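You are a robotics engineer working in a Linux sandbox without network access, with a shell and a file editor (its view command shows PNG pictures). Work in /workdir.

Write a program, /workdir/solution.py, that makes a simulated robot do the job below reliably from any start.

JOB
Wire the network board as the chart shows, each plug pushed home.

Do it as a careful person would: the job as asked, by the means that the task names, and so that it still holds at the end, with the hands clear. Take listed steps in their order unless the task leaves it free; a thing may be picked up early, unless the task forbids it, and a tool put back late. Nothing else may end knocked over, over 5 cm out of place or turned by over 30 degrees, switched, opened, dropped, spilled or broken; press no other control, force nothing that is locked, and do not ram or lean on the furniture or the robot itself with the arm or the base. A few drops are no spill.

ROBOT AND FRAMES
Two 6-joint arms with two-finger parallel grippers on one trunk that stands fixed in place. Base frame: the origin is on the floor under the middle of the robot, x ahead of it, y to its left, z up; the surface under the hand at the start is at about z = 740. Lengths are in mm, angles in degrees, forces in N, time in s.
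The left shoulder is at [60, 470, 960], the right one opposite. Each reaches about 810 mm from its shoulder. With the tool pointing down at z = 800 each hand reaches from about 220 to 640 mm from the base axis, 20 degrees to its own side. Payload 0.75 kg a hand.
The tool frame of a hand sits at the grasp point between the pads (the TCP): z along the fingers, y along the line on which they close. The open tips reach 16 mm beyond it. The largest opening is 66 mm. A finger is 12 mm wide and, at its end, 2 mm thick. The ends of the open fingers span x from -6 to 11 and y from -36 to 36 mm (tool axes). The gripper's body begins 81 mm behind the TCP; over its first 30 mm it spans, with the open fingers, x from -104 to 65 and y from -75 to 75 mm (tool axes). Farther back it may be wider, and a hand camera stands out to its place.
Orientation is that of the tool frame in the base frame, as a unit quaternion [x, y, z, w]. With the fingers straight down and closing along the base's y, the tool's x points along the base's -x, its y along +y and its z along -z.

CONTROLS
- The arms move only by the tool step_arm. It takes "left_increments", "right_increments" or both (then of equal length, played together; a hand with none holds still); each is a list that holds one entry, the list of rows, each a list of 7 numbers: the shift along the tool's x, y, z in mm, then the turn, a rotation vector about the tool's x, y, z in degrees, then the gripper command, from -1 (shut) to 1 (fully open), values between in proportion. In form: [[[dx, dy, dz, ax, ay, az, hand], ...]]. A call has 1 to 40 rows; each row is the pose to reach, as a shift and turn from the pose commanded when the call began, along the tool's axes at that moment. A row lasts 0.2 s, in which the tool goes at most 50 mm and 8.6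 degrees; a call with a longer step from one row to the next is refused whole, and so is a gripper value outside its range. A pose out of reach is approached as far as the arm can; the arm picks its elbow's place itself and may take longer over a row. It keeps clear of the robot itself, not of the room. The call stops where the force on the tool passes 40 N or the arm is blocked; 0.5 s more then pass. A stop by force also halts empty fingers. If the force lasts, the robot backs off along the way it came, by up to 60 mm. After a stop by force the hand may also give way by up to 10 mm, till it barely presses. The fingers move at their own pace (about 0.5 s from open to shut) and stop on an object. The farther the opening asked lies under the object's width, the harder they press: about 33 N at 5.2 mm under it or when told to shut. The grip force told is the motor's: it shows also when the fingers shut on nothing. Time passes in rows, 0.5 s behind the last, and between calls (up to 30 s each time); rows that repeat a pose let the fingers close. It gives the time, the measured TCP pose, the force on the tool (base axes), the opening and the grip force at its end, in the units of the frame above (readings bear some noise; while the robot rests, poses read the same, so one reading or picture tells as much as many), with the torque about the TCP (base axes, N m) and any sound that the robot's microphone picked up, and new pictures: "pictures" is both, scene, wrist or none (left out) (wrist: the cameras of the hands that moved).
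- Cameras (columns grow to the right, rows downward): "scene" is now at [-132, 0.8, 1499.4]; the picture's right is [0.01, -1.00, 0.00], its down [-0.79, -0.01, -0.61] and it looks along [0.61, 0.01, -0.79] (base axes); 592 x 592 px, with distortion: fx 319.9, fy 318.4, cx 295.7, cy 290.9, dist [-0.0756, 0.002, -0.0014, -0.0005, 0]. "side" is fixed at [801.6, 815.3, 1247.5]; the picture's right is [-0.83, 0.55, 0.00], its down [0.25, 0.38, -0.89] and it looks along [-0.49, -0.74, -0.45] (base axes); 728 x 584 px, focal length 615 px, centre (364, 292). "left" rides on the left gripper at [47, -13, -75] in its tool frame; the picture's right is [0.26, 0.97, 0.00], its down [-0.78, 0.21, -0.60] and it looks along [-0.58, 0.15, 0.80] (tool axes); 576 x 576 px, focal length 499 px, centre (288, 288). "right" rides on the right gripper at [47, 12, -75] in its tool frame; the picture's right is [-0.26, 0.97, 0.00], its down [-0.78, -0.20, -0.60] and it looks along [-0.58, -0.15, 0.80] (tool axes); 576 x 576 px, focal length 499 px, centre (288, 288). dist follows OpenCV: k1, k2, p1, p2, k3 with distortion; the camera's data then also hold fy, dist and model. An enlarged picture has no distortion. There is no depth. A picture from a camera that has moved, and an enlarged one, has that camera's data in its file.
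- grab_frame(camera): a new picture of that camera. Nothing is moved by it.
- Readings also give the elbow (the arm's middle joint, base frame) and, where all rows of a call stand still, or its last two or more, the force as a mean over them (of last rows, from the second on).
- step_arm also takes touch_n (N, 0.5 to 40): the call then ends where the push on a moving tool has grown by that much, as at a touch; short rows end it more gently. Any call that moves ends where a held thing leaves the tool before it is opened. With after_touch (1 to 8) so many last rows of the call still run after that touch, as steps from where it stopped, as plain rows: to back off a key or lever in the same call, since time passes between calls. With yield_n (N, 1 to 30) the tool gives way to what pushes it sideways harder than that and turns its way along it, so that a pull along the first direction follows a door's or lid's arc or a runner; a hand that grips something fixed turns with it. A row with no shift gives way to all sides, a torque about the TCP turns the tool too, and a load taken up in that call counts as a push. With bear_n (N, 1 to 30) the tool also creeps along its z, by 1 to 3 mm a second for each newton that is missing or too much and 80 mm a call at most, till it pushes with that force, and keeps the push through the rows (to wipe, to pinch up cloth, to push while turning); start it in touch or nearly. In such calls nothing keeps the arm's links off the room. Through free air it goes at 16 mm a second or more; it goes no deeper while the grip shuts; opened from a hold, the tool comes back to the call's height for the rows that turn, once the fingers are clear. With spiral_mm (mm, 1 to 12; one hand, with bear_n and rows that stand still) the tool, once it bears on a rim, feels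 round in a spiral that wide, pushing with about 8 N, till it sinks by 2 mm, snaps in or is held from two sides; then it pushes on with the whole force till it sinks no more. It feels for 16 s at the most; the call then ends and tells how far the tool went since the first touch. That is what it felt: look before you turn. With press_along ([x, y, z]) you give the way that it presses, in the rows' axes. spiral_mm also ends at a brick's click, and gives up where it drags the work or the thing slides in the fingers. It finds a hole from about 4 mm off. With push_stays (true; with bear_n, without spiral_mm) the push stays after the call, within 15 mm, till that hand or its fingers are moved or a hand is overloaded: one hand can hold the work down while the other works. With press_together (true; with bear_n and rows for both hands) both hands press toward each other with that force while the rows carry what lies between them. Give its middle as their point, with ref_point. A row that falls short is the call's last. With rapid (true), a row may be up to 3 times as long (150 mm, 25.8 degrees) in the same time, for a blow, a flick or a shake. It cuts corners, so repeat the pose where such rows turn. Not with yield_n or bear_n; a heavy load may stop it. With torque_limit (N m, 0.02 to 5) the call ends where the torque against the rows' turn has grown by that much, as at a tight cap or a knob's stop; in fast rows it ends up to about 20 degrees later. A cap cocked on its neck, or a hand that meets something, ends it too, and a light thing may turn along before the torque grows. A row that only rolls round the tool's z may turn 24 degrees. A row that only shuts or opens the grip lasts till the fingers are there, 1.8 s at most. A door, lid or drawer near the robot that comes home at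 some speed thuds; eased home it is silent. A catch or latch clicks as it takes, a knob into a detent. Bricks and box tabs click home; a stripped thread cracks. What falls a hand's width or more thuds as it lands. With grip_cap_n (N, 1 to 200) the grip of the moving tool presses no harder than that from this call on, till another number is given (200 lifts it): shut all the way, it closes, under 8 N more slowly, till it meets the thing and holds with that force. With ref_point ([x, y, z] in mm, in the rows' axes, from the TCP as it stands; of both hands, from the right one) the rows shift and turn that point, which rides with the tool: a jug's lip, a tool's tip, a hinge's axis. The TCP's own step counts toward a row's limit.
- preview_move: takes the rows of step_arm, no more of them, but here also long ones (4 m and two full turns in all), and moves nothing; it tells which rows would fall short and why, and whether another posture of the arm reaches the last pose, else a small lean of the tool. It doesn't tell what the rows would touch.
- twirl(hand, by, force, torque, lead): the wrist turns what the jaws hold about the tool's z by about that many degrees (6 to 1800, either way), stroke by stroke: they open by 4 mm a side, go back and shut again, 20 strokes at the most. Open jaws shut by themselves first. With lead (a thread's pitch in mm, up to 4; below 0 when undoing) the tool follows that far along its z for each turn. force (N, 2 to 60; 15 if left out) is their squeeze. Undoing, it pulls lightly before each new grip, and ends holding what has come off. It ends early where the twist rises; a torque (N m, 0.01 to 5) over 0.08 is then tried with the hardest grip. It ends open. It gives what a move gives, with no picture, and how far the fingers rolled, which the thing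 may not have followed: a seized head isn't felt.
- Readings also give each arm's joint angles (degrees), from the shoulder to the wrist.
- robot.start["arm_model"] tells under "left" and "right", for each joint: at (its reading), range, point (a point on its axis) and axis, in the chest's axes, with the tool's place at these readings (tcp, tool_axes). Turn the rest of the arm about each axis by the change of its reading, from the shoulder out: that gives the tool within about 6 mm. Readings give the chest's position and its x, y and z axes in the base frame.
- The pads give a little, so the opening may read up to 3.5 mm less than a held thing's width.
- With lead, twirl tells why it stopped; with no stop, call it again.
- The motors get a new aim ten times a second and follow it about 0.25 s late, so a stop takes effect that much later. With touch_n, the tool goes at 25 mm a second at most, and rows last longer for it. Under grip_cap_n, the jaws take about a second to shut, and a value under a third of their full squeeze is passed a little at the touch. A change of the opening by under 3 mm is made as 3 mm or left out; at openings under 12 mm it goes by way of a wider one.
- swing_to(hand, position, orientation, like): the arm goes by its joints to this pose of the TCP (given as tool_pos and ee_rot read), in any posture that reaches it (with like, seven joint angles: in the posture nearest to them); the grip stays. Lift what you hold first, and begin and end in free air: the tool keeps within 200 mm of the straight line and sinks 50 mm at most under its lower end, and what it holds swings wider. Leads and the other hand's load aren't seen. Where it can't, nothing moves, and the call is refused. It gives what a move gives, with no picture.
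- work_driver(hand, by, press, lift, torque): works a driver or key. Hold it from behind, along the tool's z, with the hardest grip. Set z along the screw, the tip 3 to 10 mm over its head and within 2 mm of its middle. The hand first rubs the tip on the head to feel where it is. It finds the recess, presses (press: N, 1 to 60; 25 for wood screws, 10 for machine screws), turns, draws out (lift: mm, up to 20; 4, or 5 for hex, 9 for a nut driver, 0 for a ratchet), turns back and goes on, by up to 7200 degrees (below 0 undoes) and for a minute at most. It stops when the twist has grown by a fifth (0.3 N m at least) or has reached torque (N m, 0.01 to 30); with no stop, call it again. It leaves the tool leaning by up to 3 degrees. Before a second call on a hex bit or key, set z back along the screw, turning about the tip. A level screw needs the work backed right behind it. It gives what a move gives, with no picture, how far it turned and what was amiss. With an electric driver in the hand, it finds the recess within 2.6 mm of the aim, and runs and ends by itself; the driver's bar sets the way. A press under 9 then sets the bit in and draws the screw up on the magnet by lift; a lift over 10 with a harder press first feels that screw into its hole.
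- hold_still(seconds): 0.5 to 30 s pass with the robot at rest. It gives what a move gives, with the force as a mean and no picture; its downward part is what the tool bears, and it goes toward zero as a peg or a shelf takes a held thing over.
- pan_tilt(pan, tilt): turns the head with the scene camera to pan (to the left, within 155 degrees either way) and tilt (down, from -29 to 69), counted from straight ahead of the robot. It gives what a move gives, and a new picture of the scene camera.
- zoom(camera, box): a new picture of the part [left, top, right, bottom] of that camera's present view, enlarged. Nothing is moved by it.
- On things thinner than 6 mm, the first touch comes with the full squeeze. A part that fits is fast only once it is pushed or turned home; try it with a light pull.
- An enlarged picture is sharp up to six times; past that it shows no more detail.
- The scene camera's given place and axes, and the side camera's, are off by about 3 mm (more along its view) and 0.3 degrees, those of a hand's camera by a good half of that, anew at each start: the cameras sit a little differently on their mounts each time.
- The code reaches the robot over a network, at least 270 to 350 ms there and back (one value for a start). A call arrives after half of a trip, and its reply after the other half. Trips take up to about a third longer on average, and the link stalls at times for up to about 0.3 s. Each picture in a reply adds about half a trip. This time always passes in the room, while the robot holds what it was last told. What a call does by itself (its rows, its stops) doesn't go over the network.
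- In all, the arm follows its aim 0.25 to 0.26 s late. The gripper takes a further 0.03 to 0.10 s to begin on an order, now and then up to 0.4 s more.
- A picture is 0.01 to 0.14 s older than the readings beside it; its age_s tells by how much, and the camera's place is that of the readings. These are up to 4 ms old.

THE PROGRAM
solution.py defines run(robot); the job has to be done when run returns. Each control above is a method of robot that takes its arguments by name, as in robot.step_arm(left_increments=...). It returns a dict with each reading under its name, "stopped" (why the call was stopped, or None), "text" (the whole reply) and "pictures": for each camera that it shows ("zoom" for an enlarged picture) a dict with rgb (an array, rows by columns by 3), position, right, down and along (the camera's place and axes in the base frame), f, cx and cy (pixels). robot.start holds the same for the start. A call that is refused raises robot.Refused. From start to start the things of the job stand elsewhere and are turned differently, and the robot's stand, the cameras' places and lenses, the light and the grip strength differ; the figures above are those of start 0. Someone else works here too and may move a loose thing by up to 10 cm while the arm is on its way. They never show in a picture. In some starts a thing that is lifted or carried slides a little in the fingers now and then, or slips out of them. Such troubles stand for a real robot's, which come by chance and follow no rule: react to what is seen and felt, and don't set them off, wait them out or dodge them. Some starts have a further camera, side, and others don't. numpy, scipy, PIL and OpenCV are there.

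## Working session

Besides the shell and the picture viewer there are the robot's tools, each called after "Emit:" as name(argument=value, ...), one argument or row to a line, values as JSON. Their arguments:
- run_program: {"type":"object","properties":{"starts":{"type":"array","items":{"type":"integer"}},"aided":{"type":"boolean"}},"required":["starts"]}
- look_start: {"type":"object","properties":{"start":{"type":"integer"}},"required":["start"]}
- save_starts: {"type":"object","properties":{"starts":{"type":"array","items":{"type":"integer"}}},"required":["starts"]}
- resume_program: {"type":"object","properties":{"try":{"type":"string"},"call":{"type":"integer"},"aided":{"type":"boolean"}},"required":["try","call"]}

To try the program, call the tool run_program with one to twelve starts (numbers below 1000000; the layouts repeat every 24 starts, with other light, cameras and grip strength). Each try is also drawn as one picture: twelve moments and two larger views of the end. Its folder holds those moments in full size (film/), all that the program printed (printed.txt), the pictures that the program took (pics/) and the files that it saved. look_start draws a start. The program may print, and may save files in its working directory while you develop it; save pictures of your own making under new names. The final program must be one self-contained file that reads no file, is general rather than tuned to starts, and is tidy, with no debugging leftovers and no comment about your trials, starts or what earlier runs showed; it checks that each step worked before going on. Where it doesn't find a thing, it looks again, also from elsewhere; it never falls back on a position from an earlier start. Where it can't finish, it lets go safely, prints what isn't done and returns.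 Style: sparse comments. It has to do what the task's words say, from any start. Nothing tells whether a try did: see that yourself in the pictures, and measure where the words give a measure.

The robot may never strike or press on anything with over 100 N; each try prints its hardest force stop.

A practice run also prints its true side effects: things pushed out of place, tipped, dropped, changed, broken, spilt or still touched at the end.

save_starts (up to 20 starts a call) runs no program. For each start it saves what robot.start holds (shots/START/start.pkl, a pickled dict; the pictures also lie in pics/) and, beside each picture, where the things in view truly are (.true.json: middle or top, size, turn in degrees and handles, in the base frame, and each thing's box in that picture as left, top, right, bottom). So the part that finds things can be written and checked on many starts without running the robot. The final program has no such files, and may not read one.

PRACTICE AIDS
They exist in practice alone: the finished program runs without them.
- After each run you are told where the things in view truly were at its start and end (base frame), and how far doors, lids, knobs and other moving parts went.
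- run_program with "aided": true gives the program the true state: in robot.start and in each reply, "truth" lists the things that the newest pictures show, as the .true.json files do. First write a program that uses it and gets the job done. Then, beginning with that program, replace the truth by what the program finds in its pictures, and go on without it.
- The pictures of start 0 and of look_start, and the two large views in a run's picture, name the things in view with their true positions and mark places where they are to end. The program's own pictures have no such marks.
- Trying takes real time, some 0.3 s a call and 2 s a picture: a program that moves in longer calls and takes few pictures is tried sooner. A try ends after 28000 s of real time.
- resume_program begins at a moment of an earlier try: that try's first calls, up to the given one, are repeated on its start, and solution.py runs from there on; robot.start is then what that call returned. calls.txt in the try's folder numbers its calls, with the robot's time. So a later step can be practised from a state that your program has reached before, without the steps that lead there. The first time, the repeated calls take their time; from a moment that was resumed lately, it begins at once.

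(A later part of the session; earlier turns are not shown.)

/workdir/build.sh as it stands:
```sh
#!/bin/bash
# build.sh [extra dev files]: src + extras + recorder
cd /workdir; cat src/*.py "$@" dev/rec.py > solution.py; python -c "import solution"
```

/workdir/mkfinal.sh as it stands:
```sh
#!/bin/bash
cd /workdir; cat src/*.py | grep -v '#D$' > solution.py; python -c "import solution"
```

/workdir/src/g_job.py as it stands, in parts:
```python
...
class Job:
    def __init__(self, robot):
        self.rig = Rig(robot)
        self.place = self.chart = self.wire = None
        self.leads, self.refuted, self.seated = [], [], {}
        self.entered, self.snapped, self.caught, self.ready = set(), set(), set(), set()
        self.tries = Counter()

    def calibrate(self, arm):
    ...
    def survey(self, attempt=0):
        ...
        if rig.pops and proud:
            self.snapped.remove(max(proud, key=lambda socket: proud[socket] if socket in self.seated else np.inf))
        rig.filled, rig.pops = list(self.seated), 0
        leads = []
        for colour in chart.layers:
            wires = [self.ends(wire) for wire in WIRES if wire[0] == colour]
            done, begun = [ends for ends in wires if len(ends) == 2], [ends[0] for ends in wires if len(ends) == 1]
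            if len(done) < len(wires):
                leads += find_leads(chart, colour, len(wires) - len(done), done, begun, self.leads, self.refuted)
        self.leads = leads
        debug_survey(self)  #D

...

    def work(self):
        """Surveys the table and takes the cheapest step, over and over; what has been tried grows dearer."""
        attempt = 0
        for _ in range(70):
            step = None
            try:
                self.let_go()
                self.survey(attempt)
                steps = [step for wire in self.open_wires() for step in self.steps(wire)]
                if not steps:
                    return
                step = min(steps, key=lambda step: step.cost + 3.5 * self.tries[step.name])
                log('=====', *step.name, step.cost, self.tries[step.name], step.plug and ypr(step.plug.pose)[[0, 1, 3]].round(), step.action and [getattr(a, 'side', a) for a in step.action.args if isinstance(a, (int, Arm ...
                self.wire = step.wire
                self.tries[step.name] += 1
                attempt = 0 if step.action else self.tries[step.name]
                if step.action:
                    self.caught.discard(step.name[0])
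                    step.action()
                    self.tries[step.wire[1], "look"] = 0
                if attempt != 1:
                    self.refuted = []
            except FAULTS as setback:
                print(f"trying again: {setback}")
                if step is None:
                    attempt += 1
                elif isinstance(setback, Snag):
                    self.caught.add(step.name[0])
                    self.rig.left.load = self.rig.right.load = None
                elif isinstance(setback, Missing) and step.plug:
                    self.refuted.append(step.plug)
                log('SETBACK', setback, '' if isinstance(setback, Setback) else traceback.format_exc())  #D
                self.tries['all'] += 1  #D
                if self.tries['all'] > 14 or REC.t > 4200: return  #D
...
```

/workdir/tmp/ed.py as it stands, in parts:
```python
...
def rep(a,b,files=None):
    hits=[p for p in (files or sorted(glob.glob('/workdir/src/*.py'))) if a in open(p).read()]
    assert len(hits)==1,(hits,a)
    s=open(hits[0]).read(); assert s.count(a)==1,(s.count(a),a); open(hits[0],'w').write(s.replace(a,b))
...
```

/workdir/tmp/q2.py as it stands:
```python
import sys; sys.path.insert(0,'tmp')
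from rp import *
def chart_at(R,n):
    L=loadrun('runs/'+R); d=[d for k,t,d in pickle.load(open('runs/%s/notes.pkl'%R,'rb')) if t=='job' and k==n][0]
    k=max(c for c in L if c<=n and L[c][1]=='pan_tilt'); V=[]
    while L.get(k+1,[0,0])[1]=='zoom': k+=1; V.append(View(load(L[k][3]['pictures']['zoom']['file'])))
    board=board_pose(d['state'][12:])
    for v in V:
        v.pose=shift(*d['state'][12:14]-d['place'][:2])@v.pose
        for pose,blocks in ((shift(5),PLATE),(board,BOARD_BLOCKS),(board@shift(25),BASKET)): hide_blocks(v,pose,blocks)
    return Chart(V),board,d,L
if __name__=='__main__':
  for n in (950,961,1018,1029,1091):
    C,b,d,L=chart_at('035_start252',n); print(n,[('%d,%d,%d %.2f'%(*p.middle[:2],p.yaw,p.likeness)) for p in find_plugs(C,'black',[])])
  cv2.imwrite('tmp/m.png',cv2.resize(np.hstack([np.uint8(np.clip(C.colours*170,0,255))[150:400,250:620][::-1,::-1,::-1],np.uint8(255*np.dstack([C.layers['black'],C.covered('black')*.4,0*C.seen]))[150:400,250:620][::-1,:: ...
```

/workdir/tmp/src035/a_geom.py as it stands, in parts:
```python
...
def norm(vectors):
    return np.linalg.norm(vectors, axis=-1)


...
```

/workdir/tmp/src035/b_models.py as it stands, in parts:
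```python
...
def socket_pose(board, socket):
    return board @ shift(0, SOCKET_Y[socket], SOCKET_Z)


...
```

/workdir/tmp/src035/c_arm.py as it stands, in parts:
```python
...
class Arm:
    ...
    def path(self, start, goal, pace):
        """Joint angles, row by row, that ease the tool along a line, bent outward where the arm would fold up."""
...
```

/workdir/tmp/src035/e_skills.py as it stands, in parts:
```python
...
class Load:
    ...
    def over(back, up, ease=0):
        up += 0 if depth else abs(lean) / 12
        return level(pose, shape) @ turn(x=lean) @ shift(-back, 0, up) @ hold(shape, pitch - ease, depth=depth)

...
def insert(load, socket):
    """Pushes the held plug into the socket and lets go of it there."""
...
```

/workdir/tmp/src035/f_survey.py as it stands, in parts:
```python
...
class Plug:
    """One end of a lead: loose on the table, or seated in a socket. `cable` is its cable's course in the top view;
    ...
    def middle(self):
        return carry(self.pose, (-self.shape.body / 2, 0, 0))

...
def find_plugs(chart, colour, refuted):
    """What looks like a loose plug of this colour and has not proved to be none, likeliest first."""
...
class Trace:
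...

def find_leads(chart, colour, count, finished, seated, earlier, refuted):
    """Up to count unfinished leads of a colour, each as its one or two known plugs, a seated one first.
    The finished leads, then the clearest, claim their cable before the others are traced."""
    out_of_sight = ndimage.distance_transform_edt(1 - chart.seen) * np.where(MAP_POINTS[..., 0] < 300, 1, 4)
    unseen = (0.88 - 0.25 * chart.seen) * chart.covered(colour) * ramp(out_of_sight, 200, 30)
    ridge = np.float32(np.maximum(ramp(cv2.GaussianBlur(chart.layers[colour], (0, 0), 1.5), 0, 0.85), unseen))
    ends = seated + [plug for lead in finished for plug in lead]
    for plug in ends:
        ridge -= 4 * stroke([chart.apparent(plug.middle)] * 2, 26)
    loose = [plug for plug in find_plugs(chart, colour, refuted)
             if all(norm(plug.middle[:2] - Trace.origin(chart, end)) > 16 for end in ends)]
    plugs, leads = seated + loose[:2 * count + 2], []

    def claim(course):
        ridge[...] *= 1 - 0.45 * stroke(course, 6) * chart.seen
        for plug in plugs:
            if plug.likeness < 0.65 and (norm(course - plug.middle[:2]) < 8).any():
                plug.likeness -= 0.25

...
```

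```bash
cd /workdir && cat tmp/ed.py && cat > tmp/p28.py <<'P'
from ed import *
rep('src/f_survey.py', '''def find_leads(chart, colour, count, finished, seated, earlier, refuted):
    """Up to count unfinished leads of a colour, each as its one or two known plugs, a seated one first.
    The finished leads, then the clearest, claim their cable before the others are traced."""
''', '''def find_leads(chart, colour, count, finished, seated, earlier, refuted, lenient=False):
    """Up to count unfinished leads of a colour, each as its one or two known plugs, a seated one first.
    The finished leads, then the clearest, claim their cable before the others are traced.
    If lenient and only one plug of this colour is missing, the likeliest thing left over is taken for it."""
''')
rep('src/f_survey.py', '''            claim(course)
    return leads
''', '''            claim(course)
    if lenient and sum(map(len, leads)) == 2 * count - 1:
        min(leads, key=len).extend([plug for plug in plugs if plug.likeness > 0.45][:1])
    return leads
''')
rep('src/g_job.py', '''        self.tries = Counter()
''', '''        self.tries, self.failures = Counter(), 0
''')
rep('src/g_job.py', '''                leads += find_leads(chart, colour, len(wires) - len(done), done, begun, self.leads, self.refuted)
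''', '''                leads += find_leads(chart, colour, len(wires) - len(done), done, begun, self.leads, self.refuted,
                                    lenient=self.failures > 1 and self.failures % 3 != 1)
''')
rep('src/g_job.py', '''    def work(self):
        """Surveys the table and takes the cheapest step, over and over; what has been tried grows dearer."""
''', '''    def price(self, step):
        """What has been tried grows dearer, and at last gives way to other work."""
        return step.cost + 3.5 * self.tries[step.name] + 50 * max(0, self.tries[step.name] - 5)

    def work(self):
        """Surveys the table and takes the cheapest step, over and over."""
''')
rep('src/g_job.py', "step = min(steps, key=lambda step: step.cost + 3.5 * self.tries[step.name])", "step = min(steps, key=self.price)")
rep('src/g_job.py', '''                    self.tries[step.wire[1], "look"] = 0
''', '''                    self.tries[step.wire[1], "look"] = self.failures = 0
''')
rep('src/g_job.py', '''                print(f"trying again: {setback}")
''', '''                print(f"trying again: {setback}")
                self.failures += 1
''')
P
cp -r src tmp/src035b; PYTHONPATH=tmp python tmp/p28.py; diff -r tmp/src035 src | head -60; ./build.sh; timeout 500 python tmp/q2.py
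```

```text
import glob
def rep(a,b,files=None):
    hits=[p for p in (files or sorted(glob.glob('/workdir/src/*.py'))) if a in open(p).read()]
    assert len(hits)==1,(hits,a)
    s=open(hits[0]).read(); assert s.count(a)==1,(s.count(a),a); open(hits[0],'w').write(s.replace(a,b))
def between(a,z,b,files=None):
    """replace from the start of a up to the start of z"""
    hits=[p for p in (files or sorted(glob.glob('/workdir/src/*.py'))) if a in open(p).read()]
    assert len(hits)==1,(hits,a)
    s=open(hits[0]).read(); assert s.count(a)==1,a; i=s.index(a); j=s.index(z,i+1) if z else len(s); open(hits[0],'w').write(s[:i]+b+s[j:])
950 ['441,-495,-30 0.84', '324,-115,-175 0.66', '341,-211,115 0.54', '413,-259,5 0.45', '359,-113,5 0.36']
961 ['441,-495,-30 0.84', '328,-119,-170 0.64', '341,-211,115 0.54', '415,-259,5 0.43']
1018 ['441,-494,-30 0.85', '322,-115,-175 0.68', '341,-210,115 0.57', '415,-260,5 0.45']
1029 ['441,-495,-30 0.85', '322,-115,-175 0.68', '342,-212,115 0.59', '415,-260,5 0.44']
1091 ['441,-495,-30 0.85', '340,-213,115 0.59', '353,-110,-5 0.37']Traceback (most recent call last):
  File "/workdir/tmp/p28.py", line 2, in <module>
    rep('src/f_survey.py', '''def find_leads(chart, colour, count, finished, seated, earlier, refuted):
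    ~~~^^^^^^^^^^^^^^^^^^^^^^^^^^^^^^^^^^^^^^^^^^^^^^^^^^^^^^^^^^^^^^^^^^^^^^^^^^^^^^^^^^^^^^^^^^^^^^^^
        """Up to count unfinished leads of a colour, each as its one or two known plugs, a seated one first.
        ^^^^^^^^^^^^^^^^^^^^^^^^^^^^^^^^^^^^^^^^^^^^^^^^^^^^^^^^^^^^^^^^^^^^^^^^^^^^^^^^^^^^^^^^^^^^^^^^^^^^
    ...<4 lines>...
        If lenient and only one plug of this colour is missing, the likeliest thing left over is taken for it."""
        ^^^^^^^^^^^^^^^^^^^^^^^^^^^^^^^^^^^^^^^^^^^^^^^^^^^^^^^^^^^^^^^^^^^^^^^^^^^^^^^^^^^^^^^^^^^^^^^^^^^^^^^^^
    ''')
    ^^^^
  File "/workdir/tmp/ed.py", line 3, in rep
    hits=[p for p in (files or sorted(glob.glob('/workdir/src/*.py'))) if a in open(p).read()]
                                                                               ~~~~^^^
FileNotFoundError: [Errno 2] No such file or directory: 'd'
```

```bash
cd /workdir && rm -rf tmp/src035b && sed -i "s/rep('src\/[a-z_]*.py', /rep(/; s/lenient=self.failures > 1 and self.failures % 3 != 1/lenient=self.failures > 0 and self.failures % 2 == 0/" tmp/p28.py && PYTHONPATH=tmp python tmp/p28.py; diff -r tmp/src035 src; ./build.sh; cat > tmp/q4.py <<'P'
import sys; sys.path.insert(0,'tmp')
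from q2 import *
for n in (961,1029,1091):
    C,b,d,L=chart_at('035_start252',n)
    P=lambda s:Plug('black',socket_pose(b,s),socket=s)
    ref=[p for p in find_plugs(C,'black',[]) if norm(p.middle[:2]-(324,-116))<10]
    for len_ in (False,True):
        leads=find_leads(C,'black',2,[[P(3),P(7)]],[P(10),P(6)],[],ref,len_)
        print(n,len_,[[p.socket if p.socket is not None else p.middle[:2].round().tolist() for p in l] for l in leads])
P
python tmp/q4.py
```

```text
diff -r tmp/src035/f_survey.py src/f_survey.py
305c305
< def find_leads(chart, colour, count, finished, seated, earlier, refuted):
---
> def find_leads(chart, colour, count, finished, seated, earlier, refuted, lenient=False):
307c307,308
<     The finished leads, then the clearest, claim their cable before the others are traced."""
---
>     The finished leads, then the clearest, claim their cable before the others are traced.
>     If lenient and only one plug of this colour is missing, the likeliest thing left over is taken for it."""
341a343,344
>     if lenient and sum(map(len, leads)) == 2 * count - 1:
>         min(leads, key=len).extend([plug for plug in plugs if plug.likeness > 0.45][:1])
diff -r tmp/src035/g_job.py src/g_job.py
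88c88
<         self.tries = Counter()
---
>         self.tries, self.failures = Counter(), 0
162c162,163
<                 leads += find_leads(chart, colour, len(wires) - len(done), done, begun, self.leads, self.refuted)
---
>                 leads += find_leads(chart, colour, len(wires) - len(done), done, begun, self.leads, self.refuted,
>                                     lenient=self.failures > 0 and self.failures % 2 == 0)
376a378,381
>     def price(self, step):
>         """What has been tried grows dearer, and at last gives way to other work."""
>         return step.cost + 3.5 * self.tries[step.name] + 50 * max(0, self.tries[step.name] - 5)
> 
378c383
<         """Surveys the table and takes the cheapest step, over and over; what has been tried grows dearer."""
---
>         """Surveys the table and takes the cheapest step, over and over."""
388c393
<                 step = min(steps, key=lambda step: step.cost + 3.5 * self.tries[step.name])
---
>                 step = min(steps, key=self.price)
396c401
<                     self.tries[step.wire[1], "look"] = 0
---
>                     self.tries[step.wire[1], "look"] = self.failures = 0
400a406
>                 self.failures += 1
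961 False [[10, [441.0, -495.0]], [6]]
961 True [[10, [441.0, -495.0]], [6, [341.0, -211.0]]]
1029 False [[10, [441.0, -495.0]], [6]]
1029 True [[10, [441.0, -495.0]], [6, [342.0, -212.0]]]
1091 False [[10, [441.0, -495.0]], [6]]
1091 True [[10, [441.0, -495.0]], [6, [340.0, -213.0]]]
```

```bash
cd /workdir && ./mkfinal.sh && python tmp/lint.py; wc -l solution.py; sed -n 1,362p solution.py
```

```text
unused top ['run']
View []; Edges []; Fit []; Shape []; Setback []; Snag []; Missing []; Arm []; Rig []; Load []; Press []; Chart []; Plug []; Trace []; Job []; 
unused attrs set()
find_board unused {'score'}
__init__ unused {'layer'}
undefined []
long []
1972 solution.py
"""Wires the network board: finds the leads, then plugs each end in under the hand cameras' guidance."""
from collections import Counter, namedtuple
from contextlib import suppress
from functools import partial
from itertools import permutations, product

import cv2
import numpy as np
from scipy import ndimage
from scipy.spatial import cKDTree
from scipy.spatial.transform import Rotation

TABLE_Z = 740.0


# ---------------------------------------------------------------- geometry

def rigid(axes=np.eye(3), at=(0, 0, 0)):
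    pose = np.eye(4)
    pose[:3, :3], pose[:3, 3] = axes, at
    return pose


def shift(x=0.0, y=0.0, z=0.0):
    return rigid(at=(x, y, z))


def turn(x=0.0, y=0.0, z=0.0):
    return rigid(cv2.Rodrigues(np.radians([x, y, z]))[0])


def twist(six):
    """The pose given by a shift (mm) and a rotation vector (degrees)."""
    return shift(*six[:3]) @ turn(*six[3:])


def untwist(pose):
    return np.r_[pose[:3, 3], Rotation.from_matrix(pose[:3, :3]).as_rotvec(degrees=True)]


def inverse(pose):
    return rigid(pose[:3, :3].T, -pose[:3, :3].T @ pose[:3, 3])


def carry(pose, points):
    return np.asarray(points, float) @ pose[:3, :3].T + pose[:3, 3]


def norm(vectors):
    return np.linalg.norm(vectors, axis=-1)


def unit(vectors):
    return vectors / (norm(vectors)[..., None] + 1e-12)


def wrap(angle):
    return (angle + 180) % 360 - 180


def heading(direction):
    return np.degrees(np.arctan2(direction[1], direction[0]))


def sample(image, pixels):
    """The image at fractional (column, row) places; zero outside it."""
    flat = np.asarray(pixels, np.float32).reshape(-1, 2)
    rows = np.pad(flat, ((0, 1024 - len(flat) % 1024), (0, 0))).reshape(-1, 1024, 2)
    values = cv2.remap(image, rows, None, cv2.INTER_LINEAR).reshape(-1, *image.shape[2:])
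    return values[:len(flat)].reshape(np.shape(pixels)[:-1] + image.shape[2:])


# ---------------------------------------------------------------- fitting edge models to pictures

class View:
    """A picture with its pinhole camera; `free` marks the pixels that the gripper does not cover."""

    def __init__(self, picture):
        self.rgb = cv2.GaussianBlur(np.asarray(picture["rgb"], np.float32), (0, 0), 0.7)
        self.focal = np.array([picture["f"], picture.get("fy", picture["f"])])
        self.centre = np.array([picture["cx"], picture["cy"]]) - 0.5
        u, _, v = np.linalg.svd(np.array([picture[k] for k in ("right", "down", "along")], float).T)
        self.pose = rigid(u @ v, picture["position"])
        self.free = np.zeros(self.rgb.shape[:2], np.float32)
        self.free[2:-2, 2:-2] = 1

    def pixels(self, points):
        """Where points in the camera's own frame show."""
        depth = points[..., 2:]
        return np.where(depth > 10, points[..., :2] / np.maximum(depth, 10) * self.focal + self.centre, -1e4)

    def project(self, points):
        return self.pixels(carry(inverse(self.pose), points))

    def shows(self, pixels):
        return sample(self.free, pixels) > 0.99

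    def hide(self, outline):
        cv2.fillPoly(self.free, [np.int32(outline)], 0)
        cv2.polylines(self.free, [np.int32(outline)], True, 0, 6)


class Edges:
    """Points on edges with their tangents. Seen along the tangent, the picture is brighter on the left
    where sign is 1 and darker where it is -1; 0 stands for either. Weight 0 is for coarse search only."""

    def __init__(self, rows):
        self.rows = np.asarray(rows, float).reshape(-1, 9)
        self.points, self.tangents = self.rows[:, :3], self.rows[:, 3:6]
        self.sign, self.weight, self.part = self.rows[:, 6:].T

    def only(self, keep):
        return Edges(self.rows[keep])

    def seen(self, view, in_camera):
        at = view.pixels(carry(in_camera, self.points))
        way = unit(view.pixels(carry(in_camera, self.points + 0.1 * self.tangents)) - at)
        return at, np.stack([way[:, 1], -way[:, 0]], -1)


def edge_line(start, end, step, sign, weight, part=-1):
    start, end = np.array(start, float), np.array(end, float)
    count = max(2, int(norm(end - start) / step))
    return [[*(start + (end - start) * t), *unit(end - start), sign, weight, part]
            for t in np.linspace(0, 1, count + 2)[1:-1]]


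def find_edges(view, edges, in_camera, reach):
    """For each model point, the best step in the picture within reach across the edge."""
    at, normal = edges.seen(view, in_camera)
    steps = np.arange(-reach - 1.5, reach + 1.51, 0.5)
    line = at[:, None] + normal[:, None] * steps[:, None]
    colour = sample(view.rgb, line)
    change = colour[:, 4:] - colour[:, :-4]
    rise = np.where(edges.sign[:, None] == 0, norm(change) / 1.73, change.mean(2) * edges.sign[:, None])
    free = view.shows(line)
    before, here, after = rise[:, :-2], rise[:, 1:-1], rise[:, 2:]
    peaks = (here >= before) & (here >= after) & free[:, :-6] & free[:, 6:] & (here > 4)
    merit = np.where(peaks, np.sqrt(np.abs(here)) * np.exp(-0.5 * (steps[3:-3] / reach) ** 2), 0)
    best = np.arange(len(at)), merit.argmax(1)
    fine = 0.25 * (before[best] - after[best]) / np.minimum(before[best] - 2 * here[best] + after[best], -1e-6)
    offset = steps[3:-3][best[1]] + np.clip(fine, -0.5, 0.5)
    return at + normal * offset[:, None], normal, merit[best] > 0, view.shows(at)


class Fit:
    """Robust fit of parameters x, so that the model at place(x) lies on the edges of one or more views.
    model(view, in_camera) gives the edges; spread is the prior's width round zero."""

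    def __init__(self, views, model, place, spread, start=None, reaches=(6, 4, 3, 2, 2), noise=1.0):
        spread = np.asarray(spread, float)
        x = np.zeros(len(spread)) if start is None else np.array(start, float)
        for reach in reaches:
            matches, parts, hits = [], [], []
            for view in views:
                to_camera = inverse(view.pose)
                edges = model(view, to_camera @ place(x))
                edges = edges.only(edges.weight > 0)
                at, normal, found, shown = find_edges(view, edges, to_camera @ place(x), reach)
                found &= shown
                matches.append((view, to_camera, edges.only(found), at[found], normal[found]))
                parts.append(edges.part[shown])
                hits.append(found[shown])

            def misses(x):
                pose = place(x)
                return np.concatenate([((view.pixels(carry(to_camera @ pose, edges.points)) - at) * normal).sum(1)
                                       for view, to_camera, edges, at, normal in matches])

            trust = np.concatenate([m[2].weight for m in matches]) / noise
            for _ in range(3):
                miss = misses(x)
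                slope = np.stack([(misses(x + 0.01 * e) - miss) / 0.01 for e in np.eye(len(x))], 1)
                weight = trust ** 2 / (1 + (miss / (0.3 * reach)) ** 2) ** 2
                self.certainty = slope.T @ (slope * weight[:, None])
                x -= np.linalg.solve(self.certainty + np.diag(spread ** -2),
                                     slope.T @ (weight * miss) + x / spread ** 2)
        self.x, self.pose = x, place(x)
        self.part, self.hit = np.concatenate(parts), np.concatenate(hits)
        self.hit[self.hit.copy()] = np.abs(misses(x)) < 0.5 * reaches[-1]

    def support(self, *parts):
        """The share of these parts' visible edge points that the picture bears out."""
        chosen = np.isin(self.part, parts) if parts else np.ones(len(self.hit), bool)
        return self.hit[chosen].sum() / max(chosen.sum(), 1)

    def merit(self):
        return (self.support() - 0.25) * len(self.hit)


def gradients(view, blur):
    """Unit-like gradient of brightness, and the structure tensor of colour for edges of either sign."""
    colour = np.log(cv2.GaussianBlur(view.rgb, (0, 0), blur) + 15)
    gx, gy = (cv2.Sobel(colour, -1, *order) / 8 for order in ((1, 0), (0, 1)))
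    free = cv2.erode(view.free, np.ones((5, 5)))
    power = (gx ** 2 + gy ** 2).mean(2) + (0.025 / blur) ** 2
    signed = [g.mean(2) / np.sqrt(power) for g in (gx, gy)]
    unsigned = [(gx * gx - gy * gy).mean(2) / power, 2 * (gx * gy).mean(2) / power]
    return np.stack(signed + unsigned) * free


def slide(view, field, edges, in_camera, reach, step=2):
    """The shift in the picture that best lays the edges on the gradient field, and its score."""
    at, normal = edges.seen(view, in_camera)
    field, reach = field[:, ::step, ::step], int(reach / step)
    at = np.rint(at / step).astype(int)
    near = ((at >= -reach) & (at < np.array(field.shape[:0:-1]) + reach)).all(1)
    padded = np.pad(field, ((0, 0), (2 * reach, 2 * reach), (2 * reach, 2 * reach)))
    score = np.zeros((2 * reach + 1, 2 * reach + 1), np.float32)
    for (col, row), (a, b), sign in zip(at[near] + reach, normal[near].tolist(), edges.sign[near].tolist()):
        window = padded[:, row:row + 2 * reach + 1, col:col + 2 * reach + 1]
        if sign:
            score += sign * a * window[0] + sign * b * window[1]
        else:
            score += 0.7 * (a * a - b * b) * window[2] + 1.4 * a * b * window[3]
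    row, col = np.unravel_index(score.argmax(), score.shape)
    return float(score.max()), (np.array([col, row]) - reach) * step


# ---------------------------------------------------------------- the board
# Board frame: origin on the table below the socket faces, x into the sockets, y to the left, z up.

SOCKET_Z = 32.2
SOCKET_Y = (293, 250, 177, 136, 95, 53, -18, -60, -102, -172, -216, -289)
NETWORK_SOCKETS = (1, 2, 4, 5, 9, 11)
DARK_SOCKETS = (2, 3, 4, 5, 9, 10)
BOXES = (  # left, right, height, depth, and the vents' front, back, left, right
    (320, 220, 60.0, 114.2, 51.9, 103.7, 306, 234),
    (204, 24, 58.0, 123.6, 47.9, 113.4, 179, 49),
    (10, -130, 56.0, 98.9, 50.6, 88.4, -10, -110),
    (-144, -244, 79.6, 119.1, 45.7, 109.1, -158, -230),
    (-257, -321, 52.0, 71.2, 51.0, 60.6, -267, -313))


def board_edges():
    rows = []
    for socket, y in enumerate(SOCKET_Y):
        frame_sign = -1 if socket in DARK_SOCKETS else 1
        if socket in NETWORK_SOCKETS:
            for a, b, z, sign in ((6.5, 4.5, SOCKET_Z, 1), (9.55, 8.6, SOCKET_Z + 0.26, frame_sign)):
                corners = [(0, y + a, z + b), (0, y - a, z + b), (0, y - a, z - b), (0, y + a, z - b)]
                for k in range(4):
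                    rows += edge_line(corners[k - 1], corners[k], 2.2 * b / 4.5, sign, 1, socket)
        else:
            for radius, sign in ((3.2, 1), (6.55, frame_sign)):
                rows += [[0, y + radius * np.cos(t), SOCKET_Z + radius * np.sin(t), 0, -np.sin(t), np.cos(t),
                          sign, 1, socket] for t in np.arange(16) * np.pi / 8]
    rows += edge_line((-1, 335, 2.2), (-1, -335, 2.2), 7.5, 1, 0.5)
    for y in (335, -335):
        rows += edge_line((60, y, 13.6), (0, y, 13.6), 7.5, 0, 0.3)
    for left, right, height, depth, front, back, vent_left, vent_right in BOXES:
        rows += edge_line((depth, left, height - 0.6), (depth, right, height - 0.6), 8, 0, 0.5)
        rows += edge_line((front, vent_left, height), (front, vent_right, height), 12, -1, 0.3)
        rows += edge_line((back, vent_left, height), (back, vent_right, height), 12, 1, 0.3)
        rows += edge_line((0.7, left, height - 0.7), (0.7, right, height - 0.7), 8, 0, 0)
        for y in (left, right):
            rows += edge_line((0, y, 14), (0, y, height), 7.5, 0, 0)
            rows += edge_line((0, y, height), (depth, y, height), 13, 0, 0)
    return Edges(rows)


BOARD = board_edges()


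def board_pose(place):
    return shift(place[0], place[1], TABLE_Z + 2) @ turn(z=place[2])


def socket_pose(board, socket):
    return board @ shift(0, SOCKET_Y[socket], SOCKET_Z)


def search(view, field, edges, in_camera, rolls, depths, reach):
    """Coarse search over the camera's roll, distance and aim; gives the model's best pose in the camera."""
    tries = [turn(z=roll) @ shift(z=depth) @ in_camera for roll in rolls for depth in depths]
    found = [slide(view, field, edges, pose, reach) for pose in tries]
    best = int(np.argmax([score for score, _ in found]))
    across, down = np.degrees(found[best][1] / view.focal)
    return turn(-down, across) @ tries[best]


# ---------------------------------------------------------------- the fingers

FINGER = np.array([(12.85, 13.24, -9.0), (8.47, 0.14, 16.11), (-1.65, -0.13, 15.42), (-14.16, 3.38, -19.0)])


def finger_outlines(opening):
    return [(side, (FINGER + (0, opening / 2, 0)) * (1, side, 1)) for side in (1, -1)]


def finger_edges(opening):
    return Edges([row for side, line in finger_outlines(opening) for start, end in zip(line, line[1:])
                  for row in edge_line(start, end, 1.5, -side, 1)])


def hide_fingers(view, tool, opening):
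    for _, line in finger_outlines(opening):
        outer, back, front, inner = view.project(carry(tool, line))
        view.hide([back + 3000 * unit(outer - back), back, front, front + 3000 * unit(inner - front)])


# ---------------------------------------------------------------- the plugs
# Plug frame: origin in the middle of the shoulder where the nose leaves the body, x along the nose, z up.

def ring(x, radius):
    return [(x, radius * np.cos(t), radius * np.sin(t)) for t in np.arange(40) * np.pi / 20]


def oblong(x, half_y, half_z):
    return [(x, a * half_y, b * half_z) for a in (1, -1) for b in (1, -1)]


def rounded_box(length, half_y, half_z, radius):
    octant = unit(np.array([(a, b, 4.0 - a - b) for a in range(5) for b in range(5 - a)]))
    corner = np.array([length / 2, half_y, half_z]) + radius * (octant - 1)
    return np.concatenate([corner * (a, b, c) for a in (1, -1) for b in (1, -1) for c in (1, -1)]) - (length / 2, 0, 0)


NOSE, BODY, BOOT = range(3)


class Shape:
    """A plug as three convex solids, one behind the other."""

    def __init__(self, nose, body, boot):
        self.solids = [np.array(solid, float) for solid in (nose, body, boot)]
        self.nose = self.solids[NOSE][:, 0].max()
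        self.body, self.tail = -self.solids[BODY][:, 0].min(), -self.solids[BOOT][:, 0].min()
        self.width, self.height = 2 * self.solids[BODY][:, 1:].max(0)

    def hulls(self, view, in_camera):
        for solid in self.solids:
            pixels = np.float32(view.pixels(carry(in_camera, solid)))
            order = cv2.convexHull(pixels, returnPoints=False)[:, 0]
            yield solid[order], pixels[order]

    def edges(self, view, in_camera):
        """The visible outlines of the three solids."""
        hulls = list(self.hulls(view, in_camera))
        from_behind = inverse(in_camera)[0, 3] < 0
        hidden_by = ((BODY,), (BOOT,), (BODY,)) if from_behind else ((), (NOSE, BOOT), (BODY,))
        rows = []
        for part, (corners, pixels) in enumerate(hulls):
            sides = np.roll(corners, -1, 0) - corners
            ends = np.r_[0, np.cumsum(norm(np.roll(pixels, -1, 0) - pixels))]
            places = np.interp(np.arange(2, min(ends[-1], 1500), 4.0), ends, np.arange(len(ends)))
            side = places.astype(int)
            points = corners[side] + sides[side] * (places - side)[:, None]
            for point, tangent, pixel in zip(points, unit(sides[side]), view.pixels(carry(in_camera, points)).tolist()):
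                if all(cv2.pointPolygonTest(hulls[other][1], pixel, True) < -2 for other in hidden_by[part]):
                    rows.append([*point, *tangent, 0, 1, part])
        return Edges(rows)


NETWORK = Shape(oblong(0, 4, 6.1) + oblong(10, 4, 6.1) + oblong(12, 3.2, 5.2), rounded_box(24, 6.5, 7.5, 1.6),
                ring(-24, 4.3) + ring(-36, 2.8))
POWER = Shape(ring(0, 2.75) + ring(7.7, 2.75) + ring(9.5, 1.65), ring(0, 5.45) + ring(-23.4, 5.45),
              ring(-23.4, 4.45) + ring(-35.8, 2.4))


# ---------------------------------------------------------------- the arms
```

```bash
cd /workdir && rm -rf tmp/src036 && cp -r src tmp/src036 && cp solution.py tmp/final036.py; df -h /workdir | tail -1
```

```text
/dev/vda        252G  4.9G   77G   6% /
```

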